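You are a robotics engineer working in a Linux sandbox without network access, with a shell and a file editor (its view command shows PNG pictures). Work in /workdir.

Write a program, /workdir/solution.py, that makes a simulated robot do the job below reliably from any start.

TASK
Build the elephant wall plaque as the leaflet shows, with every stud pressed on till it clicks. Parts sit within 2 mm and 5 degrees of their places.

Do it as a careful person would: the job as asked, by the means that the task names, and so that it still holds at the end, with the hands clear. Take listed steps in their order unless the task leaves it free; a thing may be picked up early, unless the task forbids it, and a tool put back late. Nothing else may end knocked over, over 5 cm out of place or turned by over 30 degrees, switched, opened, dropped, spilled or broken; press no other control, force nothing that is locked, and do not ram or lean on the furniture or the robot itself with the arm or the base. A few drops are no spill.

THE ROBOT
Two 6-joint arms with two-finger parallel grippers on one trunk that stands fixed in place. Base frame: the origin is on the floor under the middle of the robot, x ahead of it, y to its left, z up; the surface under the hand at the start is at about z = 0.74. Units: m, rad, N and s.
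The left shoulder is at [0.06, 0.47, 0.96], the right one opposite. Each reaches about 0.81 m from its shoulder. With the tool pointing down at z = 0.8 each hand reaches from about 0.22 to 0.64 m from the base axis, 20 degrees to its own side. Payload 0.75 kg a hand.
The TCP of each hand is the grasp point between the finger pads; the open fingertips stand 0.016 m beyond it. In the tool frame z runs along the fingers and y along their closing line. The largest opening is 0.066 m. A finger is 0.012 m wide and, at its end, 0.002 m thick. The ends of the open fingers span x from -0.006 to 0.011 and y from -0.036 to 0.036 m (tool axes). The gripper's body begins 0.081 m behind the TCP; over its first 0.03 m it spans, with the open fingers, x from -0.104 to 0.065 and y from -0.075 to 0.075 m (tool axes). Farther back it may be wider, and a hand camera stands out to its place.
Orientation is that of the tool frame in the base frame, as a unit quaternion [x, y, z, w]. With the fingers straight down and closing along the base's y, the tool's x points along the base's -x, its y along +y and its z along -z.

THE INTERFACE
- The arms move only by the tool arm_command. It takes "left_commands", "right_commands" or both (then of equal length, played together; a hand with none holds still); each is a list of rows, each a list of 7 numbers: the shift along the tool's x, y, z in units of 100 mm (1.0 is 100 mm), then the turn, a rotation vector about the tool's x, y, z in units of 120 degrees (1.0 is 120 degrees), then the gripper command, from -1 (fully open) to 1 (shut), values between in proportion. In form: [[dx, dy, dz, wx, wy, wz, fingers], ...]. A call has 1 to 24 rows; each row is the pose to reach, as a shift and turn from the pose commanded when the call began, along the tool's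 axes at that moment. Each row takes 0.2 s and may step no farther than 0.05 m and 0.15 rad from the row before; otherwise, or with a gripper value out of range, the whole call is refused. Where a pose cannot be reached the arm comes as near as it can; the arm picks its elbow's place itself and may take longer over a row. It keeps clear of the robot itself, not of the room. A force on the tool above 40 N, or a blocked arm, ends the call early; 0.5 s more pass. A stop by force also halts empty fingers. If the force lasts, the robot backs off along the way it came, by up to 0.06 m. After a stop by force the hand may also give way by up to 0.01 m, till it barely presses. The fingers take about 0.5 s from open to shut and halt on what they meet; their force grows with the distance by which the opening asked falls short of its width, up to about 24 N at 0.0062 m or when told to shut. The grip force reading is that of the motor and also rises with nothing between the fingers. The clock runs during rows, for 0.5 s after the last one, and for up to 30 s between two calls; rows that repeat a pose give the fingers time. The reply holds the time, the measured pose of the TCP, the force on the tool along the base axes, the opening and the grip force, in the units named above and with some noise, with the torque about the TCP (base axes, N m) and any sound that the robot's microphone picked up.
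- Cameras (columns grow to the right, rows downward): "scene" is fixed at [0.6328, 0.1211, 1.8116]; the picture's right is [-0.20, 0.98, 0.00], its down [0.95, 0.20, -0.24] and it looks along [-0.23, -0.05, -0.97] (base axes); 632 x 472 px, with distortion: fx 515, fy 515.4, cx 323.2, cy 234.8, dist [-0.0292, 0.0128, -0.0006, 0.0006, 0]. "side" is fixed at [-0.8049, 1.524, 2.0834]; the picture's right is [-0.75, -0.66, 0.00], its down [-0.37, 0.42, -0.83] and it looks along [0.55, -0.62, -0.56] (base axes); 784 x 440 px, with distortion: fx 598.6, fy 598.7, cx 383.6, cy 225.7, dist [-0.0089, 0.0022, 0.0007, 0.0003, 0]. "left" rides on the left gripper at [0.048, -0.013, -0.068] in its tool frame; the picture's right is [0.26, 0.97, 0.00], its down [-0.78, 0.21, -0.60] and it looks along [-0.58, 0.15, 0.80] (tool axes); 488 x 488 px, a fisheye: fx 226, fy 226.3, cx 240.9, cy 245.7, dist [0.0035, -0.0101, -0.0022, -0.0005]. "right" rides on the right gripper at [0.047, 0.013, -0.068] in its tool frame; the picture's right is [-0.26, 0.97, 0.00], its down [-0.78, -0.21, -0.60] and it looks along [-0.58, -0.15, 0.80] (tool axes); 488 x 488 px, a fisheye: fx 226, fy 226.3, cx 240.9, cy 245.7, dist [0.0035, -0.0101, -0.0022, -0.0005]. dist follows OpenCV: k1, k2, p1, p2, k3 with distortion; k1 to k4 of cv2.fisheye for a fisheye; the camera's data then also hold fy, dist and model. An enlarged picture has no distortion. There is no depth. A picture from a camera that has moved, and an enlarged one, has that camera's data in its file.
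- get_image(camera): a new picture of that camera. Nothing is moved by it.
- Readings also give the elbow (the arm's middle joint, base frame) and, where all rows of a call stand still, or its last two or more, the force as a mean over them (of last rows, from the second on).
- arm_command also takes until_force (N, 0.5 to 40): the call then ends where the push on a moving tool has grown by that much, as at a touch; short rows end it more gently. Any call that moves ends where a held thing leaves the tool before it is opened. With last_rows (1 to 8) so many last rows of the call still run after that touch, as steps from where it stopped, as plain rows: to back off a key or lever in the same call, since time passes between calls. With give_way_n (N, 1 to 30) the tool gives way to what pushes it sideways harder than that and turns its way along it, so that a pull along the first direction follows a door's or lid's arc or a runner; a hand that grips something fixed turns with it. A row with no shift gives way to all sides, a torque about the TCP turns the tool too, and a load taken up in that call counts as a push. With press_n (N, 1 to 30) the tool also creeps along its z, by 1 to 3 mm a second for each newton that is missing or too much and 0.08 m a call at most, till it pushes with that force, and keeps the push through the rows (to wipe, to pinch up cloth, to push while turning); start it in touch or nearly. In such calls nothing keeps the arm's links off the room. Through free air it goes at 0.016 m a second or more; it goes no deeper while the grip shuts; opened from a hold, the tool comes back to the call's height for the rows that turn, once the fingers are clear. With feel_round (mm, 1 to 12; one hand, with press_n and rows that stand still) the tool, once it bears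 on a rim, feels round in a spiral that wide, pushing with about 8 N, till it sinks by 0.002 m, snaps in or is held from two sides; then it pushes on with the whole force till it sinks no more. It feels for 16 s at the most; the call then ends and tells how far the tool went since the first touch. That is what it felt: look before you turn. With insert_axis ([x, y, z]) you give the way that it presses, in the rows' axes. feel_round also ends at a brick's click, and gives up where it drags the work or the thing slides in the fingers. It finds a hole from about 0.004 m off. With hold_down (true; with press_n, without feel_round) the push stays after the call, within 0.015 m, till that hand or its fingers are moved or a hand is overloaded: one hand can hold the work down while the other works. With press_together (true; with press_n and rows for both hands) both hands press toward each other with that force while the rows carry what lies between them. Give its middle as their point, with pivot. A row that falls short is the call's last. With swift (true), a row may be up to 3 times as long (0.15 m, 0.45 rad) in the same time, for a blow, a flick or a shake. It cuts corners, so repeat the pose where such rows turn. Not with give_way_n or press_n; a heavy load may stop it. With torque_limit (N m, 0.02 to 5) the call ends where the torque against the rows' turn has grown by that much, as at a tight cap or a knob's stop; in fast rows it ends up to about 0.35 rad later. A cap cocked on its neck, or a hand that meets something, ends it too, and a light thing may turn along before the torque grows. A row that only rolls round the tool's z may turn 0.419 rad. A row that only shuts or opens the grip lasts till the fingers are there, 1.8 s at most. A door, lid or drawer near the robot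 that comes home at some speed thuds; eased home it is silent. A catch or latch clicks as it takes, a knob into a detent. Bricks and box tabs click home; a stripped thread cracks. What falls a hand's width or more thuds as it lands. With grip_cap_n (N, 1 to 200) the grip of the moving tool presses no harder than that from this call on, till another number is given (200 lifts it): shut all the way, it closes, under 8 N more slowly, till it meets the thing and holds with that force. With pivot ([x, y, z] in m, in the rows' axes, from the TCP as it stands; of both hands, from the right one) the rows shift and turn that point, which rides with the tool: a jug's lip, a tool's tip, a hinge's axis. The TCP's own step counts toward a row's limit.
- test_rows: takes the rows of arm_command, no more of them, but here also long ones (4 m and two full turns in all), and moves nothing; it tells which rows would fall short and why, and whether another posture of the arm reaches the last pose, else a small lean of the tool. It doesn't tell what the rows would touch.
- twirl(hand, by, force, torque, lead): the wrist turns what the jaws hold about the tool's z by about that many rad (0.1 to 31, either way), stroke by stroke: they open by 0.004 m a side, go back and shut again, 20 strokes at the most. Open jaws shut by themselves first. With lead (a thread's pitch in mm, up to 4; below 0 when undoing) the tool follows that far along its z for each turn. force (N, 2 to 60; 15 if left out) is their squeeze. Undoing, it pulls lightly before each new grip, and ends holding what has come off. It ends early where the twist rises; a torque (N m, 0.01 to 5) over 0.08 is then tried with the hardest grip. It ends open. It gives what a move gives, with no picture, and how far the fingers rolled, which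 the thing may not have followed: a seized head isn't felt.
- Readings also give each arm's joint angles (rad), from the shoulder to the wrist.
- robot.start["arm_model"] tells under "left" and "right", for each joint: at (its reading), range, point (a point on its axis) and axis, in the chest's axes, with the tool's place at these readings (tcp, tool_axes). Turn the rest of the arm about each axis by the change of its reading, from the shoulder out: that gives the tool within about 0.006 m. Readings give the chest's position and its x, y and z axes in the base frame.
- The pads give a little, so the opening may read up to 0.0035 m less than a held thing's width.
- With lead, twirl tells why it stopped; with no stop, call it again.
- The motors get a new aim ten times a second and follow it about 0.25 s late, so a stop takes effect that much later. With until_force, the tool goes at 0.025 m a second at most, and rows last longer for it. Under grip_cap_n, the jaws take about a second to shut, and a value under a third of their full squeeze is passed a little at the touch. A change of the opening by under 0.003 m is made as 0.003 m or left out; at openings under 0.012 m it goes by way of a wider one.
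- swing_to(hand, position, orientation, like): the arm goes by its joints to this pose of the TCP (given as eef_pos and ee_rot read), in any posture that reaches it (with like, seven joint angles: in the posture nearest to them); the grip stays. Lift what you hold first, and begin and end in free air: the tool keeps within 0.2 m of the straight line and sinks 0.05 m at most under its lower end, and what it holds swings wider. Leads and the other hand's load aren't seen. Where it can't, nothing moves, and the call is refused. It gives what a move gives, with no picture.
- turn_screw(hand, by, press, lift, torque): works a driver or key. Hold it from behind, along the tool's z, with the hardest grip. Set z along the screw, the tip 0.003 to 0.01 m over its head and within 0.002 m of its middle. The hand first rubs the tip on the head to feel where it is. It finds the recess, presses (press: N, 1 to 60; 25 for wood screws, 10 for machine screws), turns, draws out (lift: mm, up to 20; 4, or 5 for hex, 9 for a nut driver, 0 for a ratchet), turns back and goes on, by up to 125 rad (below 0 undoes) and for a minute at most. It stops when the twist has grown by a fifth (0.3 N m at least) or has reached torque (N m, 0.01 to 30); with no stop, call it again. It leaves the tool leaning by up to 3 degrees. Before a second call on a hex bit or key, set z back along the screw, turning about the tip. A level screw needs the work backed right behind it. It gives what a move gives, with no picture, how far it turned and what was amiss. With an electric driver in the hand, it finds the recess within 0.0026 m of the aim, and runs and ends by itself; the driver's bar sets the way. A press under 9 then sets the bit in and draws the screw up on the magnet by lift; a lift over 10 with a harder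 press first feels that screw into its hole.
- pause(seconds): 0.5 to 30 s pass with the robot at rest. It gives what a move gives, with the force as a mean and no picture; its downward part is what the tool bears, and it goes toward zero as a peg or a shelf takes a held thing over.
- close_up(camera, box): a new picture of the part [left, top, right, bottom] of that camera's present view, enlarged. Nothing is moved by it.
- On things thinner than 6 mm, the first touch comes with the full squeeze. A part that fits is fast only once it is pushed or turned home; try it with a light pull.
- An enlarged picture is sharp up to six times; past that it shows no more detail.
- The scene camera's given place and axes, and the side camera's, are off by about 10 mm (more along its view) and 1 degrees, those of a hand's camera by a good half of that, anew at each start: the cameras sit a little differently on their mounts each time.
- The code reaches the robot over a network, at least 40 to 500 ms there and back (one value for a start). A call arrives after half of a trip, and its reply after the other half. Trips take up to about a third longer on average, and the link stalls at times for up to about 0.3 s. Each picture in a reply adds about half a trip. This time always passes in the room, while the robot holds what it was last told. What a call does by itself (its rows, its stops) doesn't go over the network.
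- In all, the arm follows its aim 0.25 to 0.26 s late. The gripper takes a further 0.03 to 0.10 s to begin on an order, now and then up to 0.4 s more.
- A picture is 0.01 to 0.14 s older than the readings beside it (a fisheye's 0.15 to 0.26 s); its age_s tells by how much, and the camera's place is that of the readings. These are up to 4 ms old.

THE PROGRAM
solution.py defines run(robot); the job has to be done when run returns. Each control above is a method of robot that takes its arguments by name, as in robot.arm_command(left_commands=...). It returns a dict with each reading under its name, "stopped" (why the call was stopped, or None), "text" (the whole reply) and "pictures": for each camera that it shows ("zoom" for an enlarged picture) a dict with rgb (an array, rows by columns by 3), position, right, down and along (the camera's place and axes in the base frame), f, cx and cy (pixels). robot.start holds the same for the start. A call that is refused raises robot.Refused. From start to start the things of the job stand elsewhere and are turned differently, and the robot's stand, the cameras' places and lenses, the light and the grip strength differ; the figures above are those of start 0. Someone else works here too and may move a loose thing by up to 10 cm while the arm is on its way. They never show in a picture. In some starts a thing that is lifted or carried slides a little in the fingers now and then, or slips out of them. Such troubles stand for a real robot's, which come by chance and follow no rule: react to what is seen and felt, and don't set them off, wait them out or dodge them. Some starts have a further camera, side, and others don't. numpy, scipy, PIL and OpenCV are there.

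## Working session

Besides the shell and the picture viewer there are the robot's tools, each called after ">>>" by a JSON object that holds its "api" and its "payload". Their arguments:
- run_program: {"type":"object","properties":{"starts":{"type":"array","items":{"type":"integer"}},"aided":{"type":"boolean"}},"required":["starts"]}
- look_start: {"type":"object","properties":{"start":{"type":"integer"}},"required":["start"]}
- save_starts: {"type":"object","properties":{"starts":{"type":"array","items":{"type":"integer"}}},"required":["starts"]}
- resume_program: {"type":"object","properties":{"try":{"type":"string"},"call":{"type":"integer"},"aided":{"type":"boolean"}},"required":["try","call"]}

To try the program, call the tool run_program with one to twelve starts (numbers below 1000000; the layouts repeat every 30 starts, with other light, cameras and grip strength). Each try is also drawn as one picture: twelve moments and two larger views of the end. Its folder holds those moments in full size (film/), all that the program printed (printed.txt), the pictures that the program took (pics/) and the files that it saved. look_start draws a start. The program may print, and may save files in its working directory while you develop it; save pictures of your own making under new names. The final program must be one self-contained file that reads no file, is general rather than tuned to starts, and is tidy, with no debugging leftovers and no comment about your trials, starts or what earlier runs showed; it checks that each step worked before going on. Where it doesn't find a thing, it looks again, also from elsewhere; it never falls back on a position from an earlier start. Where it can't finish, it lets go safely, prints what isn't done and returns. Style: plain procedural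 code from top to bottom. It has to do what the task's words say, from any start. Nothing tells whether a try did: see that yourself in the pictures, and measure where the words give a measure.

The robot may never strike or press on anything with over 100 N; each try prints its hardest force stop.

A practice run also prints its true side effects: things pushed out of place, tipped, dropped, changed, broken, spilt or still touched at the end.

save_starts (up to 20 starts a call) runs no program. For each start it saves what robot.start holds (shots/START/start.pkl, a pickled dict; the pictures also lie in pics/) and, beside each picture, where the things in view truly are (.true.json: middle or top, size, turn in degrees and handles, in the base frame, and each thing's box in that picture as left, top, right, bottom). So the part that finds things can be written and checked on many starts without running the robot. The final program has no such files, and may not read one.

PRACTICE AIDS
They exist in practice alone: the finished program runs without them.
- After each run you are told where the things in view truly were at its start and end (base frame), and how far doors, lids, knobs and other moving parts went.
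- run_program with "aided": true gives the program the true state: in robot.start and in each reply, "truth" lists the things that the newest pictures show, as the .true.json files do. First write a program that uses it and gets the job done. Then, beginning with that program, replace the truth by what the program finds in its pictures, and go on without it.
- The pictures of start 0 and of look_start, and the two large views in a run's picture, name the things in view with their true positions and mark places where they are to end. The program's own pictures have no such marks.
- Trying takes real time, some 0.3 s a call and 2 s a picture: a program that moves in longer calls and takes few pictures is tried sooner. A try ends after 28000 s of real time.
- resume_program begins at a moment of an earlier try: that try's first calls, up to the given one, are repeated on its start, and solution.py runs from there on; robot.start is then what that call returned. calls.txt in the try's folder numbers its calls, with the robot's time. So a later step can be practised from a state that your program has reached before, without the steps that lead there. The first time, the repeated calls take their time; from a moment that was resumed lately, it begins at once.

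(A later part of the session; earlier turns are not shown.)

```bash
cd /workdir && cat src/s2_vision.py src/s3_kin.py
```

```text
# ---------------------------------------------------------------- measuring in pictures

BLURS = 0.1 * 2 ** (np.arange(14) / 2)      # the blurs (mm) at which a model's profiles are kept
SPACINGS = 0.05 + 0.5 * BLURS               # the spacing of a profile's samples at each blur
HALF = 6                                    # a profile has this many samples to each side
WINDOW = np.hanning(2 * HALF + 5)[2:-2] / np.hanning(2 * HALF + 5)[2:-2].sum()


def project(picture, points):
    """Pixels of points given in the camera's frame."""
    x, y, z = np.moveaxis(points, -1, 0)
    k = picture.get("dist")
    if picture.get("model") == "fisheye":
        r = np.hypot(x, y) + 1e-9
        t = np.arctan2(r, z)
        scale = t * (1 + k[0] * t ** 2 + k[1] * t ** 4 + k[2] * t ** 6 + k[3] * t ** 8) / r
        scale = np.where(t < 1.3, scale, 1e3)
    else:
        scale = 1 / np.maximum(z, 1e-3)
        if k is not None:
            r2 = np.minimum((x * x + y * y) * scale ** 2, 1.5)
            scale = scale * (1 + k[0] * r2 + k[1] * r2 ** 2)
    pixels = np.stack([x * scale * picture["f"] + picture["cx"],
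                       y * scale * picture.get("fy", picture["f"]) + picture["cy"]], -1)
    return np.clip(pixels - 0.25 * (picture.get("model") == "fisheye"), -9999, 9999)


def within(picture, pixels, margin=2):
    height, width = picture["rgb"].shape[:2]
    inside = (pixels > margin).all(-1) & (pixels[..., 0] < width - 1 - margin) & (pixels[..., 1] < height - 1 - margin)
    if picture.get("model") == "fisheye":
        inside &= norm(pixels - [width / 2, height / 2], axis=-1) < 0.485 * width
    return inside


def sample(image, pixels):
    return cv2.remap(image, pixels.astype(np.float32), None, cv2.INTER_CUBIC, borderMode=cv2.BORDER_REPLICATE)


def blurred(picture, blur):
    if blur not in picture:
        picture[blur] = cv2.GaussianBlur(picture["rgb"].astype(np.float32), (0, 0), blur)
    return picture[blur]


def prepare(model):
    """Paints a model and keeps, for sites along all its marks, the colour profile across the mark."""
    grain, low = model["grain"], model["line"].min(0) - 30
    width, height = np.ceil((np.ptp(model["line"], axis=0) + 60) / grain).astype(int)
    canvas = np.full((height, width, 3), model.get("around", model["colour"]), np.uint8)
    dots, lengthwise = model.get("dots", (np.zeros((0, 2)), np.zeros((0, 2))))
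    for colour, shape, stroke in ([(model["colour"], model["line"], 0)] + model["marks"]
                                  + [(YELLOW, circle(dot, 1.0), 0) for dot in dots]):
        corners = [np.round((shape - low) / grain * 16).astype(np.int32)]
        if stroke:
            cv2.polylines(canvas, corners, True, colour, round(stroke / grain) - 1, cv2.LINE_8, 4)
        else:
            cv2.fillPoly(canvas, corners, colour, cv2.LINE_8, 4)
    sites, normals = [], []
    for colour, shape, stroke in model["marks"]:
        points, across = walk(shape, model["step"])
        for side in ((-0.5, 0.5) if stroke > 1 else (0,)):
            sites.append(points + side * stroke * across)
            normals.append(across)
    sites, first = np.unique(np.vstack(sites), axis=0, return_index=True)
    normals = np.vstack([np.vstack(normals)[first], lengthwise, lengthwise])
    repeating = np.arange(len(normals)) >= len(sites)
    sites = np.vstack([sites, dots - lengthwise, dots + lengthwise])
    profiles, channels = [], []
    for blur, step in zip(BLURS, SPACINGS):
        while blur > 3 * grain:
            canvas, grain = cv2.pyrDown(canvas), 2 * grain
        offsets = np.arange(-HALF, HALF + 1) * step
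        image = cv2.GaussianBlur(canvas, (0, 0), 0.95 * blur / grain)
        cuts = sample(image, (sites[:, None] + offsets[:, None] * normals[:, None] - low) / grain).astype(float)
        cuts -= np.einsum("nlc,l->nc", cuts, WINDOW)[:, None]
        channels.append(np.einsum("nlc,l->nc", cuts ** 2, WINDOW).argmax(1))
        profiles.append(cuts[np.arange(len(sites)), :, channels[-1]])
    model.update(sites=lifted(sites), normals=lifted(normals), repeating=repeating,
                 profiles=np.array(profiles), channels=np.array(channels))


def match(model, picture, T, blur, reach):
    """Slides each site's profile along its normal.  T is the model's pose in the camera's frame."""
    sites, normals = model["sites"], model["normals"]
    pixels, size = pixel_sizes(picture, T, sites, normals)
    level = np.round(2 * np.log2(np.maximum(size, 1e-3) * np.hypot(blur, 1.0) / BLURS[0])).astype(int)
    aliased = model["repeating"] & ((reach > 4) | (level > 6))
    use = np.flatnonzero(within(picture, pixels, 5) & (level < len(BLURS)) & ~aliased)
    level = np.maximum(level[use], 0)
    template = model["profiles"][level, use]
    contrast = np.sqrt(template ** 2 @ WINDOW)
    keep = contrast > 4
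    use, level, template, contrast = use[keep], level[keep], template[keep], contrast[keep]
    if len(use) < 8:
        return None
    sites, normals, step = sites[use], normals[use], SPACINGS[level]
    offsets = np.arange(-HALF - reach, HALF + reach + 1) * step[:, None]
    pixels = project(picture, carry(T, sites[:, None] + offsets[..., None] * normals[:, None]))
    cuts = sample(blurred(picture, blur), pixels)[np.arange(len(use)), :, model["channels"][level, use]]
    cuts = sliding_window_view(cuts, 2 * HALF + 1, axis=1)
    spread = np.maximum(cuts ** 2 @ WINDOW - (cuts @ WINDOW) ** 2, 0) + (0.12 * contrast[:, None]) ** 2 + 1
    scores = np.einsum("nkl,nl->nk", cuts, template * WINDOW) / np.sqrt(spread) / contrast[:, None]
    scores *= within(picture, pixels[:, HALF:-HALF], 4)
    return {"use": use, "scores": scores, "step": step, "size": size[use], "slopes": slopes(T, sites, normals)}


def likeness(picture, colour):
    """How well each pixel has this hue, from 0 (grey, or another hue) to 1.  For black: how dark it is."""
    if colour not in picture:
        rgb = blurred(picture, 0.5) + 1
        if colour == BLACK:
            like = 1.25 - rgb.max(-1) / np.percentile(rgb.max(-1), 70) * 1.25
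        else:
            hue = np.divide(colour, sum(colour))
            like = 1 - norm(rgb / rgb.sum(-1, keepdims=True) - hue, axis=-1) / norm(hue - 1 / 3)
        picture[colour] = np.clip(like, 0, 1).astype(np.float32)
    return picture[colour]


def likeness_at(picture, colour, points):
    return sample(likeness(picture, colour), project(picture, carry(inv(picture["pose"]), points))[None])


def match_outline(model, picture, T, blur, reach):
    """Seeks the edge of a thing's colour: at its top or at its foot, whichever the camera sees outermost."""
    eye, rims, normals = inv(T)[:3, 3], model["rims"], model["outward"]
    seen = (rims - eye) * eye[2] / (eye[2] - rims[..., 2:])
    sites = rims[(seen * normals).sum(-1).argmax(0), np.arange(len(normals))]
    pixels, size = pixel_sizes(picture, T, sites, normals)
    use = np.flatnonzero(within(picture, pixels, 5) & (size < 5))
    if len(use) < 8:
        return None
    sites, normals, size = sites[use], normals[use], size[use]
    step = np.maximum(size, 0.15) * blur / 2
    offsets = np.arange(-3 - reach, 4 + reach) * step[:, None]
    pixels = project(picture, carry(T, sites[:, None] + offsets[..., None] * normals[:, None]))
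    cuts = sample(likeness(picture, model["colour"]), pixels)
    fall = sliding_window_view(cuts, 7, axis=1) @ np.array([2, 3, 2, 0, -2, -3, -2]) / 7
    ground = cuts.min(1, keepdims=True).clip(0, 0.45)
    scores = np.tanh(3.5 * fall / (1 - ground)) * within(picture, pixels[:, 3:-3], 4)
    return {"use": use, "scores": scores, "step": step, "size": size, "slopes": slopes(T, sites, normals)}


def match_rings(model, picture, T, blur, reach):
    """Seeks edges as steps of any colour: for a stud, whose sides mirror what is round it, and for bare wood."""
    sites, normals, eye = model["sites"], model["normals"], inv(T)[:3, 3]
    pixels, size = pixel_sizes(picture, T, sites, normals)
    facing = ((eye - sites) * normals).sum(1) / (eye[2] - sites[:, 2])
    use = np.flatnonzero(within(picture, pixels, 5) & (size < 1) & (facing > np.where(sites[:, 2] < -5, 0.06, -0.7)))
    if len(use) < 8:
        return None
    sites, normals, step = sites[use], normals[use], size[use] * blur / 2
    offsets = np.arange(-3 - reach, 4 + reach) * step[:, None]
    pixels = project(picture, carry(T, sites[:, None] + offsets[..., None] * normals[:, None]))
    cuts = np.sqrt(np.maximum(sample(blurred(picture, blur), pixels), 0) + 8)
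    fall = norm(sliding_window_view(cuts, 7, axis=1) @ np.array([1, 2, 2, 0, -2, -2, -1]) / 5, axis=-1)
    scores = fall / (fall + 0.06) * within(picture, pixels[:, 3:-3], 4)
    return {"use": use, "scores": scores, "step": step, "size": size[use], "slopes": slopes(T, sites, normals)}


def pixel_sizes(picture, T, sites, normals):
    """The sites' pixels, and how many mm along each normal a pixel spans."""
    pixels = project(picture, carry(T, sites))
    across = project(picture, carry(T, sites + 0.1 * normals)) - pixels
    along = project(picture, carry(T, sites + 0.1 * np.cross(normals, (0, 0, 1)))) - pixels
    return pixels, 0.1 * norm(along, axis=1) / (np.abs(across[:, 0] * along[:, 1] - across[:, 1] * along[:, 0]) + 1e-9)


def slopes(T, sites, normals):
    """How far each site seems to move along its normal for a small twist of the model."""
    rays = sites - inv(T)[:3, 3]
    pull = normals.copy()
    pull[:, 2] = -(normals * rays).sum(1) / rays[:, 2]
    return np.c_[pull, np.cross(sites, pull)]


def peaks(found, nearness):
    """The offset (mm) and the score of each site's best match, near ones preferred."""
    scores = found["scores"]
    reach = scores.shape[1] // 2
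    left, middle, right = scores[:, :-2], scores[:, 1:-1], scores[:, 2:]
    merit = np.where((middle >= left) & (middle >= right), middle, -1) - nearness * np.abs(np.arange(1 - reach, reach))
    rows, best = np.arange(len(scores)), merit.argmax(1)
    a, b, c = left[rows, best], middle[rows, best], right[rows, best]
    offset = best + 1 - reach + np.clip(0.5 * (a - c) / np.minimum(a - 2 * b + c, -1e-6), -0.5, 0.5)
    return offset * found["step"], np.where(merit[rows, best] > -1, b, 0)


def refine(model, pictures, T, stages, prior=None, matcher=match):
    """Fits a model's pose to a picture, or to a list of them.  A stage is (blur, reach).

    prior is (pose, the spread of each part of a twist from it).  The result has the pose T, the number
    and share of the sites that agree with it, and its covariance."""
    pictures = pictures if isinstance(pictures, list) else [pictures]
    fit = {"T": T, "count": 0, "share": 0.0, "cov": np.eye(6) * 1e4}
    for blur, reach in stages:
        found = [matcher(model, picture, inv(picture["pose"]) @ T, blur, reach) for picture in pictures]
        found = [f for f in found if f]
        if not found:
            return dict(fit, count=0, share=0.0)
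        offset, score = np.hstack([peaks(f, 0.15 / reach) for f in found])
        unit = np.concatenate([np.maximum(f["size"] * np.hypot(blur, 1), 0.12) for f in found])
        rows, offset = np.vstack([f["slopes"] for f in found]) / unit[:, None], offset / unit
        trust = np.clip((score - 0.55) / 0.35, 0, 1)
        stiff = 1 / np.square(prior[1] if prior else (50, 50, 50, 0.3, 0.3, 0.3))
        home = untwist(inv(T) @ prior[0]) if prior else np.zeros(6)
        change = np.zeros(6)
        for scale in np.geomspace(0.4 * reach, 0.35, 8):
            weight = trust / (1 + ((offset - rows @ change) / scale) ** 2 / 2) ** 2
            normal = rows.T @ (rows * weight[:, None]) + np.diag(stiff)
            change = np.linalg.solve(normal, rows.T @ (weight * offset) + stiff * home)
        T = T @ twist(change)
        good = (np.abs(offset - rows @ change) < 0.8) & (score > 0.7)
        fit = {"T": T, "count": int(good.sum()), "share": good.mean(), "cov": inv(normal)}
        fit["good"] = np.concatenate([f["use"] for f in found])[good]  #D
    return fit


def most(fits):
    return max(fits, key=lambda fit: fit["count"])


# ---------------------------------------------------------------- the arms' geometry

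JOINTS = [0, 1, 3, 4, 5, 6]             # the third of the seven readings is no joint
DOWN = np.diag([-1.0, 1.0, -1.0])       # the tool pointing down, its camera toward the robot
TIP = np.array([1.5, 0, 16])            # midway between the fingers' ends, in the tool frame
WRIST = np.array([0, 0, -200])
STIFFNESS = np.array([43, 265, 227, 10.4, 37, 10.4]) * 1000     # of the joints, in N mm a radian
STRETCH = 592                           # the farthest the wrist goes from the shoulder
BEND = 0.3                              # the least it is bent


def read_chain(start, hand):
    """An arm's joints and tool as the robot tells them."""
    model = start["arm_model"][hand]
    chest = pose(np.array(start["chest axes"]).T, 1000 * np.array(start["chest position"]))
    axes = np.array(model["axis"])[JOINTS] @ chest[:3, :3].T
    tool = pose(Rotation.from_matrix(np.array(model["tool_axes"]).T).as_matrix(), 1000 * np.array(model["tcp"]))
    return {"at": np.array(model["at"])[JOINTS], "range": np.array(model["range"])[JOINTS],
            "points": carry(chest, 1000 * np.array(model["point"])[JOINTS]),
            "axes": axes / norm(axes, axis=1)[:, None], "tool": chest @ tool}


def read_tool(reply, hand):
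    return pose(Rotation.from_quat(reply[hand + "_ee_rot"]).as_matrix(), 1000 * np.array(reply[hand + "_eef_pos"]))


def read_camera(picture):
    axes = np.array([picture["right"], picture["down"], picture["along"]]).T
    return pose(Rotation.from_matrix(axes).as_matrix(), 1000 * np.array(picture["position"]))


def forward(chain, q):
    """The tool's pose at joint angles q, and the 6 x 6 Jacobian of its shift and turn."""
    T, points, axes = np.eye(4), np.zeros((6, 3)), np.zeros((6, 3))
    for k in range(6):
        points[k], axes[k] = carry(T, chain["points"][k]), T[:3, :3] @ chain["axes"][k]
        turn = cv2.Rodrigues(chain["axes"][k] * (q[k] - chain["at"][k]))[0]
        T = T @ pose(turn, chain["points"][k] - turn @ chain["points"][k])
    T = T @ chain["tool"]
    return T, np.vstack([np.cross(axes, T[:3, 3] - points).T, axes.T])


def gap(T, goal):
    """The shift and the turn, both along the base's axes, that lead from T to goal."""
    return np.r_[goal[:3, 3] - T[:3, 3], Rotation.from_matrix(goal[:3, :3] @ T[:3, :3].T).as_rotvec()]


def solve(chain, goal, q):
    """The joint angles near q that bring the tool to goal."""
    for _ in range(20):
        T, jacobian = forward(chain, q)
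        step = np.linalg.solve(jacobian.T @ jacobian + 1e-5 * np.eye(6), jacobian.T @ gap(T, goal))
        q = q + step / max(1, np.abs(step).max() / 0.3)
        if np.abs(step).max() < 1e-5:
            break
    return q


def stretch(chain, T):
    return norm(carry(T, WRIST) - chain["points"][1])


def drawn_in(chain, T, limit=STRETCH):
    """The pose, shifted level toward the shoulder if the wrist would be farther from it than limit."""
    out = carry(T, WRIST) - chain["points"][1]
    share = min(1, np.sqrt(max(limit ** 2 - out[2] ** 2, 1)) / norm(out[:2]))
    return flat(*(share - 1) * out[:2]) @ T


def wrist_bends(chain, poses):
    """For poses of the tool: the forearm's direction, the elbow's axis and how far the wrist bends down about it."""
    out = poses[:, :3, :3] @ WRIST + poses[:, :3, 3] - chain["points"][1]
    bearing = np.arctan2(out[:, 1], out[:, 0])
    slope = np.arctan2(out[:, 2], norm(out[:, :2], axis=1)) - np.arccos(np.minimum(norm(out, axis=1), 600) / 606)
    forearm = np.c_[np.cos(bearing) * np.cos(slope), np.sin(bearing) * np.cos(slope), np.sin(slope)]
    hinge, along = np.c_[-np.sin(bearing), np.cos(bearing), 0 * bearing], poses[:, :3, 2]
    return forearm, hinge, np.arctan2((np.cross(forearm, along) * hinge).sum(1), (forearm * along).sum(1))


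def kept_bent(chain, T):
    """The pose, tipped inward where the wrist would be so straight that it might flip over."""
    _, hinge, bend = wrist_bends(chain, T[None])
    return pose(cv2.Rodrigues(hinge[0] * max(0, BEND - bend[0]))[0] @ T[:3, :3], T[:3, 3])


def upper_arm(out):
    """The shoulder's angle that puts the wrist at out from it, with the elbow up."""
    rise = np.arctan2(out[..., 2], norm(out[..., :2], axis=-1))
    return np.pi / 2 - 0.197 - rise - np.arccos(np.minimum(norm(out, axis=-1), 600) / 606)


def posture(chain, goal):
    """The joint angles for a pose, elbow up and wrist bent down."""
    out = carry(goal, WRIST) - chain["points"][1]
    bearing, sign = np.arctan2(out[1], out[0]), np.sign(chain["axes"][0, 2])
    shoulder, elbow = upper_arm(out), 2 * np.arccos(min(norm(out), 600) / 606) + 0.197
    roll = bearing - np.arctan2(-goal[0, 1], goal[1, 1])
    q = solve(chain, goal, np.array([sign * bearing, shoulder, elbow, 0, np.pi - shoulder - elbow, sign * roll]))
    return np.r_[q[:5], (q[5] + np.pi) % (2 * np.pi) - np.pi]


def line(chain, q, goal):
    """Joint angles along a straight line to goal.  The tool turns about the vertical, so its load stays level."""
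    start, change = forward(chain, q)[0], posture(chain, kept_bent(chain, goal)) - q
    turn = goal[:3, :3] @ start[:3, :3].T
    spin = np.arctan2(turn[1, 0] - turn[0, 1], turn[0, 0] + turn[1, 1])
    spin += 2 * np.pi * np.round((np.sign(chain["axes"][0, 2]) * (change[0] - change[5]) - spin) / (2 * np.pi))
    lean = Rotation.from_matrix(flat(yaw=-spin)[:3, :3] @ turn).as_rotvec()
    shift = goal[:3, 3] - start[:3, 3]
    count = int(max(np.hypot(spin, norm(lean)) / 0.11, norm(shift) / 25)) + 1
    path = []
    for share in np.arange(1, count + 1) / count:
        rotation = flat(yaw=share * spin)[:3, :3] @ cv2.Rodrigues(share * lean)[0] @ start[:3, :3]
        T = kept_bent(chain, pose(rotation, start[:3, 3] + share * shift))
        q = solve(chain, drawn_in(chain, T, STRETCH + 6), q)
        path.append(q)
    return path


def leaning(place, yaw=0, lean=0):
    """The tool at a place, turned by yaw.  A lean above 0 points it outward and lowers the camera's side."""
    return flat(*place, yaw) @ twist(np.array([0, 0, 0, 0, -lean, 0])) @ pose(DOWN)
```

```bash
cd /workdir && cat src/s5_look.py
```

```text
# ---------------------------------------------------------------- looking

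# Stages of fitting, from coarse to fine.
FINE_MARKS = [(0.6, 6), (0.6, 4)]
ANY_MARKS = [(4, 8), (3, 8), (2, 8), (1.4, 8), (1, 8)] + FINE_MARKS
CLOSE_MARKS = [(2, 6), (1, 6), (1, 4)]
OUTLINE = [(3, 10), (2, 6), (1.4, 4)]
RINGS = [(5, 6), (3, 6), (2, 4), (1.5, 3)]
ROUGHLY = (20, 20, 20, 0.05, 0.05, 0.1)             # how far off a first guess at the plaque may be
ASKEW = np.array([6, 6, 6, 0.25, 0.25, 0.15])       # how far off a thing may be after a mishap
ALIKE = np.array([1, 1, 0, 0, 0, 30]) / 15          # scales the gap between two sightings of one thing to under 1
WELL_SEEN = 0.32                                    # a sighting of less merit is only a guess
# The tool's poses over the plaque for calibrating: outward, across, height, roll and lean (degrees).
ROUND = ((-70, 0, 190, 0, 0), (-20, 70, 120, -70, 0), (0, 30, 110, -155, -20), (-90, 20, 130, -20, 10),
         (-20, -30, 100, 10, 20), (-20, -70, 110, 70, 0), (20, -10, 120, 150, -25), (0, 0, 95, 30, -10))


def shoot(robot, arm):
    """A picture from a hand's camera, with the joint angles and the camera's true pose."""
    picture = robot.get_image(camera=arm["hand"])["pictures"][arm["hand"]]
    picture["q"] = arm["q"] = solve(arm["told"], read_camera(picture) @ inv(arm["mount"]), arm["q"])
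    picture["pose"] = tool(arm) @ arm["camera"]
    return picture


def zoom(robot, arm, points):
    """An enlarged picture of these points from a hand's camera."""
    pixels = project(arm["lens"], carry(inv(tool(arm) @ arm["camera"]), points))
    middle = np.clip((pixels.min(0) + pixels.max(0)) / 2, 60, 428)
    half = np.clip(np.ptp(pixels, axis=0).max() / 2 + 10, 42, min(120, middle.min(), 487 - middle.max()))
    picture = robot.close_up(camera=arm["hand"], box=np.r_[middle - half, middle + half].astype(int).tolist())
    picture = picture["pictures"]["zoom"]
    told = forward(arm["told"], arm["q"])[0] @ arm["mount"]
    picture["pose"] = tool(arm) @ arm["camera"] @ inv(told) @ read_camera(picture)
    return picture


def overhead(picture, centre, radius, step):
    """A square of level ground round centre: its points, their pixels and which of them the picture shows."""
    span = np.arange(-radius, radius + step, step)
    points = lifted(np.stack(np.meshgrid(span, span), -1)) + centre
    pixels = project(picture, carry(inv(picture["pose"]), points))
    return points, pixels, within(picture, pixels)


def summits(scores, least, count):
    """The rows and columns of the highest local maxima."""
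    found = np.argwhere((scores >= cv2.dilate(scores, np.ones((13, 13)))) & (scores > least))
    return [tuple(at) for at in sorted(found, key=lambda at: -scores[tuple(at)])[:count]]


def seek_plaque(picture, height):
    """The plaque's pose as told by a teal flower and the red border, or None."""
    points, pixels, shown = overhead(picture, (420, 0, height), 500, 2.0)
    teal, red = (sample(likeness(picture, colour), pixels) * shown for colour in (TEAL, RED))
    teal, red = cv2.blur(teal, (13, 13)), cv2.blur(red, (9, 9)) - cv2.blur(red, (21, 21))
    border, fits = lifted(np.vstack([KIT["plaque"]["dots"][0], (-118, -74)])), []
    for at in summits(teal, 0.08, 6):
        poses = [flat(*points[at], yaw) @ flat(-118, -74) for yaw in np.radians(np.arange(0, 360, 1.5))]
        spots = np.array([carry(T, border) - points[0, 0] for T in poses])[..., :2] / 2
        scores = np.clip(sample(red, spots[:, :-1]), 0, 0.05).mean(1) + 0.1 * sample(teal, spots[:, -1:])[:, 0]
        for k, _ in summits(scores[:, None], 0, 3):
            fits.append(refine(KIT["plaque"], picture, poses[k], ANY_MARKS, (poses[k], ROUGHLY)))
    best = max(fits, key=lambda fit: fit["count"], default=None)
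    dbg("seek plaque", sorted(f["count"] for f in fits)[::-1][:6])  #D
    return flat(*best["T"][:3, 3], yaw_of(best["T"])) if best and best["count"] > 400 else None


def find_plaque(robot):
    """Looks for the plaque with the hands parked, and then from several places above the table."""
    for arm in ARMS.values():
        park(robot, arm)
    height = 753 if WORK["plaque"] is None else WORK["plaque"][2, 3]
    for hand, place, yaw in (("left", (380, 180, 960), -1.4), ("right", (360, -60, 960), 1.4),
                             ("left", (340, 60, 980), 0), ("left", (400, 320, 960), -1.4),
                             ("right", (380, -240, 960), 1.4)):
        take_turn(robot, ARMS[hand])
        move(robot, ARMS[hand], raised(tool(ARMS[hand]), max(0, 900 - tool(ARMS[hand])[2, 3])), leaning(place, yaw))
        found = seek_plaque(shoot(robot, ARMS[hand]), height)
        if found is not None:
            return found
    raise RuntimeError("the plaque isn't to be seen")


def fit_arm(arm, views, tips):
    """Fits the joints' offsets, the camera's mount and the stand's place to views of the plaque and fingertips."""
    def corrected(x):
        stand = WORK["plaque"] @ twist(x[12:]) @ inv(WORK["plaque"])
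        told = arm["told"]
        return dict(told, at=told["at"] - x[:6], points=carry(stand, told["points"]), tool=stand @ told["tool"],
                    axes=told["axes"] @ stand[:3, :3].T), arm["mount"] @ twist(x[6:12])

    def misses(x):
        chain, camera = corrected(x)
        found = [weight @ untwist(inv(forward(chain, q)[0] @ camera @ T) @ WORK["plaque"]) for q, T, weight in views]
        if tips is not None:
            found.append((carry(camera, tips) - TIP)[1:] / 0.1)
        return np.concatenate(found + [x / spread])

    spread = np.r_[[0.05] * 6, [6] * 3, [0.012] * 3, 20, 20, 12, 0.008, 0.008, 0.08]
    result = least_squares(misses, np.zeros(18), x_scale=spread, loss="soft_l1")
    arm["true"], arm["camera"] = corrected(result.x)
    arm["offset"] = norm(result.x[12:14])
    arm["x"] = result.x  #D
    return np.abs(result.fun[:6 * len(views)]).reshape(-1, 6).max(1)


def seek_shifted(picture):
    """The plaque's best fit within 100 mm of where it was.  Its long lines alone would fit at many places."""
    plaque, spots = KIT["plaque"], np.vstack([circle((0, 0), 20 * ring, 6 * ring) for ring in range(1, 6)])
    starts = [WORK["plaque"] @ flat(*spot) for spot in spots]
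    fits = [refine(plaque, picture, T, [(6, 10)] + ANY_MARKS[:2], (T, ROUGHLY)) for T in starts]
    fits.sort(key=lambda fit: -fit["count"])
    return most(refine(plaque, picture, fit["T"], ANY_MARKS, (fit["T"], ROUGHLY)) for fit in fits[:5])


def view_plaque(arm, picture, first=False):
    """How well the plaque fits, and a view for fit_arm: joint angles, the plaque from the camera and its weight."""
    picture["pose"] = forward(arm["true"], picture["q"])[0] @ arm["camera"]
    fit = refine(KIT["plaque"], picture, WORK["plaque"], ANY_MARKS)
    if first and fit["share"] < 0.65:
        fit = refine(KIT["plaque"], picture, most([fit, seek_shifted(picture)])["T"], ANY_MARKS)
    weight = inv(np.linalg.cholesky(4 * fit["cov"] + np.diag(np.repeat([0.3, 0.001], 3) ** 2)))
    return fit["share"] * (fit["count"] > 250), (picture["q"], inv(picture["pose"]) @ fit["T"], weight)


def view_tips(arm, pictures):
    """Where the point between the open fingertips lies in the camera's frame."""
    sites = np.array([[x, side * (arm["width"] / 2 + 0.14), 0] for side in (1, -1) for x in np.linspace(-2, 5, 12)])
    model = {"colour": BLACK, "rims": sites[None], "outward": -np.sign(sites) * [0, 1, 0]}
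    T, spread, found = pose(DOWN @ np.diag([-1, -1, 1]), TIP), (0.01, 3, 3, 1e-4, 1e-4, 1e-4), []
    for picture in pictures:
        fit = refine(model, dict(picture, pose=arm["camera"]), T, OUTLINE, (T, spread), match_outline)
        if fit["share"] > 0.8:
            found.append(carry(inv(arm["camera"]), fit["T"][:3, 3]))
    return np.median(found, axis=0) if len(found) > 2 else None


def calibrate(robot, arm):
    """Looks at the plaque from a round of poses and learns where the hand truly is."""
    for attempt in range(3):
        arm["true"], arm["camera"] = arm["told"], arm["mount"]
        if attempt:
            WORK["plaque"] = find_plaque(robot)
        take_turn(robot, arm)
        middle, side = WORK["plaque"][:3, 3], np.sign(arm["told"]["points"][1, 1])
        bearing = np.arctan2(*(middle - arm["told"]["points"][1])[1::-1])
        pictures, views, enough = [], [], 0.5 - 0.1 * attempt
        for out, across, height, roll, lean in ROUND:
            place = middle + carry(flat(yaw=bearing), (out, side * across, height))
            goal = drawn_in(arm["true"], leaning(place, bearing + side * np.radians(roll), np.radians(lean)), 570)
            travel(robot, arm, flat(x=min(0, middle[0] + 10 - goal[0, 3])) @ goal)
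            pictures.append(shoot(robot, arm))
            share, view = view_plaque(arm, pictures[-1], not views)
            if share > enough:
                views.append(view)
                fit_arm(arm, views, None)
        seen = [view_plaque(arm, picture) for picture in pictures]
        WORK["plaque"] = WORK["plaque"] @ flat(yaw=np.pi)
        turned = [view_plaque(arm, picture) for picture in pictures]
        dbg("flip", len(views), np.array([[share for share, _ in one] for one in (seen, turned)]).round(2).tolist())  #D
        if sum(share for share, _ in turned) > sum(share for share, _ in seen):
            seen = turned
        else:
            WORK["plaque"] = WORK["plaque"] @ flat(yaw=np.pi)
        views = [view for share, view in seen if share > enough]
        if len(views) > 3:
            views = [view for view, miss in zip(views, fit_arm(arm, views, None)) if miss < 3]
        if len(views) >= 6 - attempt and arm["offset"] < 40 * (attempt + 1):
            fit_arm(arm, views, view_tips(arm, pictures))
            dbg("calibrate", arm["hand"], len(views), np.degrees(arm["x"][:6]).round(1), arm["x"][6:9].round(1), arm["x"][12:15].round(1))  #D
            return
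    raise RuntimeError(f"the {arm['hand']} hand's camera can't make out the plaque")


def shift_plaque(T):
    """Takes the plaque to have slid over the table to T, or to T turned by half a turn."""
    change = inv(WORK["plaque"]) @ T
    WORK["plaque"] = WORK["plaque"] @ flat(*change[:2, 3], 0, np.arctan(np.tan(yaw_of(change))))


def watch_plaque(picture, spread=4.0):
    """Measures the plaque anew, within about spread of where it was.  Says whether enough of it is seen there."""
    old = WORK["plaque"]
    prior = (old, np.array([1, 1, 0.4, 0.001, 0.001, 0.008]) * spread)
    fit = most(refine(KIT["plaque"], picture, old, stages, prior) for stages in (FINE_MARKS, ANY_MARKS))
    dbg("plaque", fit["count"], "%.2f" % fit["share"], deg(inv(old) @ fit["T"]), "sd", np.sqrt(np.diag(fit["cov"]))[:3])  #D
    picture["fit"] = ("plaque", fit)  #D
    if spread > 2 and fit["share"] < 0.65:
        other = seek_shifted(picture)
        dbg("shifted", other["count"], "%.2f" % other["share"], deg(inv(old) @ other["T"]))  #D
        if other["count"] > 1.3 * fit["count"]:
            if other["count"] > 200 and other["share"] > 0.45:
                shift_plaque(other["T"])
            return False
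    if fit["count"] > 120:
        WORK["plaque"] = fit["T"]
    return fit["count"] > 120


def stencil(model, yaw, step):
    """Weights that sum a thing's own ground and take off a band round it, and its inlay if it has one."""
    half = int(norm(model["edge"], axis=1).max() / step) + 7
    inside = np.zeros((2 * half + 1, 2 * half + 1), np.uint8)
    corners = carry(flat(yaw=yaw), lifted(model["edge"]))[:, :2] / step + half
    cv2.fillPoly(inside, [np.round(16 * corners).astype(np.int32)], 1, shift=4)
    band = cv2.dilate(inside, np.ones((3, 3)), iterations=5) - cv2.dilate(inside, np.ones((3, 3)), iterations=2)
    if not model.get("inlay"):
        return inside / inside.sum() - band / band.sum()
    disc = cv2.circle(np.zeros_like(inside), (half, half), int(model["inlay"] / step), 1, -1)
    return (inside - disc) / (inside - disc).sum() - 0.6 * band / band.sum() - 0.4 * disc / disc.sum()


def rested(picture, kind, point):
    """Slides a point along the line of sight to where a thing's top would be on a part, the plaque or the table."""
    eye, table = picture["pose"][:3, 3], {"kind": "plaque", "T": raised(WORK["plaque"], -9)}
    for ground in fitted()[::-1] + [{"kind": "plaque", "T": WORK["plaque"]}, table]:
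        top = eye + (point - eye) * (ground["T"][2, 3] + KIT[kind]["thick"] - eye[2]) / (point[2] - eye[2])
        if ground is table or ("marks" in KIT[ground["kind"]] and covers(ground, top)):
            return top


def hints(picture, kind, centre, radius):
    """Places within radius of centre that look like this kind of thing: a score and the likeliest poses."""
    model = KIT[kind]
    points, pixels, shown = overhead(picture, (*centre[:2], WORK["plaque"][2, 3] + 1), radius + 50, 1.5)
    like = sample(likeness(picture, model["colour"]), pixels) * shown
    yaws = np.radians(np.arange(0, 360, 10)) if "marks" in model else [0]
    scores = np.array([cv2.filter2D(like, -1, stencil(model, yaw, 1.5)) for yaw in yaws])
    ground = cv2.medianBlur((255 * like.clip(0, 0.45)).astype(np.uint8), 71) / 255
    best = scores.max(0) / (1 - ground) * (norm(points[..., :2] - centre[:2], axis=-1) < radius)
    found = []
    for at in summits(best, 0.25, 8) if "marks" in model else summits(best, 0.12, 14):
        top, likeliest = rested(picture, kind, points[at]), np.argsort(-scores[:, at[0], at[1]])[:4]
        found.append((best[at], [flat(*top, yaws[k]) for k in likeliest]))
    return found


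def by_leaflet(T):
    """Whether a pose lies behind the plaque, where the leaflet's drawings might pass for things."""
    x, y = T[:2, 3] - WORK["plaque"][:2, 3]
    return x > 150 and abs(y) < 200


def credit(kind, T):
    """How far a sighting is to be trusted.  Shadows pass for black, and some sightings weren't borne out before."""
    doubts = sum(other["kind"] == kind and norm(gap(other["T"], T) * ALIKE) < 1 for other in WORK["missed"])
    return (0.55 if KIT[kind]["colour"] == BLACK else 1) / 2 ** doubts


def seek(picture, kinds, centre, radius):
    """The things of these kinds that a picture shows lying flat within radius of centre."""
    spread, found = (8, 8, 4, 0.005, 0.005, 0.2), []
    for kind in kinds:
        for score, poses in hints(picture, kind, centre, radius):
            fit = most(refine(KIT[kind], picture, T, OUTLINE, (T, spread), match_outline) for T in poses)
            T, share = fit["T"], fit["count"] / len(KIT[kind]["outward"])
            twins = [other for other in fitted() if KIT[other["kind"]]["colour"] == KIT[kind]["colour"]]
            merit = share * np.sqrt(score) * credit(kind, T) / (4 if any(covers(t, T[:3, 3], 8) for t in twins) else 1)
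            if share > 0.65 and abs(T[2, 3] - poses[0][2, 3]) < 16 and (merit > 0.65 or not by_leaflet(T)):
                found.append({"kind": kind, "T": T, "merit": merit})
    return found


def inner_edge(model):
    return lifted(model["edge"]) - 3 * model["outward"]


def edge_stencils(model, yaw, half):
    """Weights that sum the edges along a model's top, by the two parts of their doubled angle, and its colour."""
    top, turn, stencils = model["sites"][:, 2] == 0, np.exp(1j * yaw), np.zeros((3, 2 * half + 1, 2 * half + 1))
    sites, across = model["sites"][top], (model["normals"][top] @ [1, 1j, 0] * turn) ** 2
    for layer, points, weights in zip(stencils, (sites, sites, inner_edge(model)), (across.real, across.imag, 1)):
        spots = points @ [1, 1j, 0] * turn + (half + 0.5) * (1 + 1j)
        np.add.at(layer, (spots.imag.astype(int), spots.real.astype(int)), weights / len(spots))
    return stencils


def edge_hints(picture, kind, centre, radius):
    """Places where a part would lie along edges that the work doesn't explain: a score, the kind and a pose."""
    model, yaws, found = KIT[kind], np.radians(np.arange(0, 360, 6)), []
    half, free = int(norm(model["edge"], axis=1).max()) + 6, np.ones(picture["rgb"].shape[:2], np.float32)
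    border = walk(KIT["plaque"]["line"], 8)[0]
    explained = [carry(WORK["plaque"], [lifted(border, 0), lifted(border, -12)])]
    for rims in explained + [carry(other["T"], KIT[other["kind"]]["rims"]) for other in fitted()]:
        cv2.polylines(free, list(project(picture, carry(inv(picture["pose"]), rims)).astype(np.int32)), True, 0.3, 4)
    for ground in (-6, 8):
        level = (*centre[:2], WORK["plaque"][2, 3] + ground + model["thick"])
        points, pixels, shown = overhead(picture, level, radius + half, 1.0)
        down, right = np.gradient(np.sqrt(sample(blurred(picture, 0.5), pixels).clip(0) + 8), axis=(0, 1))
        edges = ((right + 1j * down) ** 2).sum(-1)
        edges = edges / (np.abs(edges) + 0.02) * sample(free, pixels) * shown
        like = (sample(likeness(picture, model["colour"]), pixels) * shown - 0.45).clip(0, 0.25) * 4
        sums = (map(cv2.filter2D, (edges.real, edges.imag, like), [-1] * 3, edge_stencils(model, yaw, half))
                for yaw in yaws)
        scores = np.array([cv2.GaussianBlur(real + imag, (0, 0), 0.7) * inside for real, imag, inside in sums])
        best = scores.max(0) * (norm(points[..., :2] - centre[:2], axis=-1) < radius)
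        found += [(best[at], kind, flat(*rested(picture, kind, points[at]), yaws[scores[:, at[0], at[1]].argmax()]))
                  for at in summits(best, 0.25, 4)]
    return found


def seek_dropped(robot, arm, picture, kind, centre, radius):
    """Finds a part that has fallen, whichever way it lies and whatever on: by its edges, then in enlargements."""
    found, seen = [], [thing["T"] for thing in WORK["loose"] if thing["merit"] > WELL_SEEN]
    hinted = [hint for form in KIT if form.endswith(kind) for hint in edge_hints(picture, form, centre, radius)]
    for score, form, T in sorted(hinted, key=lambda hint: -hint[0] * credit(*hint[1:])):
        if len(found) < 4 and all(norm(gap(other, T)[:2]) > 12 for other in seen):
            seen.append(T)
            model = KIT[form]
            closer = zoom(robot, arm, carry(T, model["rims"][0]))
            fit = most(fit_closely(model, [closer], start, ASKEW, start) for start in (T, T @ flat(yaw=np.pi)))
            painted = np.percentile(likeness_at(closer, model["colour"], carry(fit["T"], inner_edge(model))), 30)
            closer["fit"] = (form, fit); dbg("DROPPED?", form, "score %.2f share %.2f count %d painted %.2f" % (score, fit["share"], fit["count"], painted), deg(fit["T"]))  #D
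            merit = np.sqrt(score) * fit["share"] * credit(form, fit["T"])
            found.append({"kind": form, "T": fit["T"], "merit": merit * (painted > 0.6) * (fit["share"] > 0.55)})
    return [thing for thing in sorted(found, key=lambda thing: -thing["merit"])[:1] if thing["merit"]]


def rim_near(picture, thing):
    """Points round a thing where the grey edge of a large patch borders on the table's wood: a tray's rim."""
    radius = norm(KIT[thing["kind"]]["edge"], axis=1).max() + 40
    points, pixels, shown = overhead(picture, thing["T"][:3, 3], radius, 1.5)
    rgb = sample(blurred(picture, 0.5), pixels)
    light = shown * rgb.max(-1) / np.percentile(rgb.max(-1), 70)
    woody, free = sample(likeness(picture, WOOD), pixels) > 0.5, np.ones(shown.shape, np.uint8)
    for other in WORK["loose"]:
        cv2.fillPoly(free, [((outline_of(other) - points[0, 0])[:, :2] / 1.5).astype(np.int32)], 0)
    wood, rest = (cv2.morphologyEx((mask & (light > 0.35)).astype(np.uint8), cv2.MORPH_OPEN, np.ones((8, 8)))
                  for mask in (woody & free, cv2.blur(1.0 * woody, (5, 5)) < 0.55))
    grey = (np.ptp(rgb, axis=-1) < 0.2 * rgb.max(-1)) & (light > 0.55)
    return points[grey & (free & rest & cv2.dilate(wood, np.ones((7, 7))) > 0)][::2]


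def outline_of(thing):
    return carry(thing["T"], lifted(KIT[thing["kind"]]["edge"]))


def covers(thing, point, margin=0):
    return depth_in(outline_of(thing), point) > -margin


def fitted():
    return [{"kind": kind, "T": WORK["plaque"] @ place, "merit": 9} for kind, place in WORK["fitted"]]


def bears(thing, top):
    """Whether this is a fitted part on which something with its top at that point could lie."""
    return thing["merit"] == 9 and "marks" in KIT[thing["kind"]] and top[2] > thing["T"][2, 3] + 6


def piled(one, other):
    """Whether two loose parts are so plain and so unlike that both are to be believed where they overlap."""
    models = KIT[one["kind"]], KIT[other["kind"]]
    return (models[0]["colour"] != models[1]["colour"] and all("marks" in model for model in models)
            and all(0.6 < thing["merit"] < 9 for thing in (one, other)))


def distinct(things):
    """Of things that would overlap, keeps the likeliest.  A part counts for more than a stud."""
    kept = fitted()
    for thing in sorted(things, key=lambda thing: -thing["merit"] * (1.5 if "marks" in KIT[thing["kind"]] else 1)):
        inner = 0.7 * outline_of(thing)[::4] + 0.3 * thing["T"][:3, 3]
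        others = [other for other in kept if not bears(other, thing["T"][:3, 3]) and not piled(thing, other)]
        if not any(np.mean([covers(other, point) for point in inner]) > 0.3 for other in others):
            kept.append(thing)
    return kept[len(WORK["fitted"]):]


def search(robot, arm, kinds, centre, radius):
    """Adds what the hand sees of these kinds to the loose things.  Studs are too small to tell unless enlarged."""
    picture = shoot(robot, arm)
    studs = [kind for kind in kinds if "radius" in KIT[kind]]
    parts = [kind for kind in kinds if "marks" in KIT[kind]]
    WORK["loose"] = distinct(WORK["loose"] + seek(picture, parts, centre, radius))
    for kind in parts:
        if kind in WORK["dropped"] and lacking(kind):
            WORK["loose"] = distinct(WORK["loose"] + seek_dropped(robot, arm, picture, kind, centre, min(radius, 170)))
    specks = [hint for kind in studs for hint in hints(picture, kind, centre, radius)]
    specks = [poses[0][:3, 3] for _, poses in sorted(specks, key=lambda hint: -hint[0])]
    specks.sort(key=lambda p: p[2] > WORK["plaque"][2, 3] + 15)
    for _ in range(6):
        seen = [thing for thing in WORK["loose"] + fitted() if thing["merit"] > WELL_SEEN]
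        specks = [p for p in specks if not any(covers(thing, p, 6) and not bears(thing, p) for thing in seen)]
        if not specks or not any(lacking(kind) for kind in studs):
            break
        near = np.array([p for p in specks if norm(p - specks[0]) < 100])
        middle = near[0] + np.clip((near.min(0) + near.max(0)) / 2 - near[0], -40, 40)
        closer = zoom(robot, arm, middle + lifted(circle((0, 0), 70)))
        WORK["loose"] = distinct(WORK["loose"] + seek(closer, studs, middle, 80))
        specks = [p for p in specks if norm((p - middle)[:2]) > 60]


def known(kind):
    """How many loose things of this kind have been seen well."""
    return sum(thing["kind"].endswith(kind) and thing["merit"] > WELL_SEEN for thing in WORK["loose"])


def needed(kind):
    """How many things of this kind are yet to be fitted."""
    return [step[0] for step in STEPS[len(WORK["fitted"]):]].count(kind)


def lacking(kind):
    return known(kind) < needed(kind)


def survey(robot, arm, strips, x=420):
    """Looks over strips of the table on an arm's side of the plaque for the things that aren't known."""
    side = np.sign(arm["told"]["points"][1, 1])
    for strip in strips:
        kinds = [kind for kind in KIT if lacking(kind)]
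        if kinds:
            take_turn(robot, arm)
            place = (x, WORK["plaque"][1, 3] + side * strip, WORK["plaque"][2, 3] + 190)
            travel(robot, arm, drawn_in(arm["true"], leaning(place, -side * 1.5)))
            search(robot, arm, kinds, tool(arm)[:3, 3], 380)
            dbg("survey", arm["hand"], strip, " ".join("%s%.2f" % (t["kind"][:3], t["merit"]) for t in WORK["loose"]))  #D


def fit_closely(model, zooms, T, spread, rough):
    """Fits a thing's marks or rings.  A poor fit is tried from other starts, and at last with the thing askew."""
    marked = "marks" in model
    matcher, stages = (match, CLOSE_MARKS) if marked else (match_rings, RINGS)
    turns = np.array([1, 1, 1, 1, 1, 1e-3 if "radius" in model else 1])
    starts = [(rough, stages)]
    if "radius" not in model:
        starts += [(T, stages[1:]), (T, [(4, 8), (3, 6)] + stages)]
    fit = most(refine(model, zooms, *start, (T, turns * spread), matcher) for start in starts)
    for spot in np.vstack([circle((0, 0), radius, 6 * radius) for radius in ([2] if marked else [1, 2, 3, 4])]):
        if fit["share"] < 0.78:
            fit = most([fit, refine(model, zooms, T @ flat(*spot), stages, (T, turns * spread), matcher)])
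    askew, prior, foot = fit, (T, turns * ASKEW), flat(z=-model["thick"])
    stages = [(8, 12), (6, 8), (3, 8)][:2 + marked] + stages
    for scatter in np.random.default_rng(0).normal(size=(16 if marked else 100, 6)):
        if askew["share"] < 0.7 or (askew is not fit and askew["share"] < 0.8):
            start = T @ foot @ twist(scatter * prior[1] * np.repeat([0.3, 1], 3)) @ inv(foot)
            if marked:
                start = refine(model, zooms, start, [(8, 10), (5, 8), (3, 6)], prior, match_outline)["T"]
            askew = most([askew, refine(model, zooms, start, stages, prior, matcher)])
    return askew if askew["count"] > 1.25 * fit["count"] and askew["share"] > 0.62 else fit


def measure(robot, arm, picture, kind, T, spread):
    """Fits a thing near the pose T in a picture and then in enlargements.  Returns its pose, or None."""
    model = KIT[kind]
    prior = (T, np.r_[spread[:5], 1e-4] if "radius" in model else spread)
    fit = refine(model, picture, T, OUTLINE, prior, match_outline)
    rims = carry(fit["T"] if fit["share"] > 0.4 else T, model["rims"].reshape(-1, 3))
    pixels = project(picture, carry(inv(picture["pose"]), rims))
    aside = norm(pixels - 243, axis=1)
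    rims, pixels = (points[aside < max(165, aside.min() + 50)] for points in (rims, pixels))
    along = pixels[:, np.ptp(pixels, axis=0).argmax()]
    halves = along > (along.min() + along.max()) / 2
    zooms = [zoom(robot, arm, points) for points in ([rims[halves], rims[~halves]] if np.ptp(along) > 200 else [rims])]
    fit = most(refine(model, zooms, start, [(6, 8), (3, 6), (2, 4)], prior, match_outline) for start in (T, fit["T"]))
    dbg("measure", kind, "outline", fit["count"], "%.2f" % fit["share"], deg(inv(T) @ fit["T"]))  #D
    zooms[-1]["asked"] = (kind, T, spread, fit["T"], len(zooms))  #D
    fit = fit_closely(model, zooms, T, np.array(spread), fit["T"])
    DBG[-1] += " lines %d %.2f %s" % (fit["count"], fit["share"], deg(inv(T) @ fit["T"]))  #D
    for z in zooms: z["fit"] = (kind, dict(fit, good=fit.get("good", []) if len(zooms) == 1 else []))  #D
    sure = fit["share"] > (0.35 if "marks" in model else 0.55) and fit["count"] > 0.25 * len(model["sites"])
    return fit["T"] if sure else None
```

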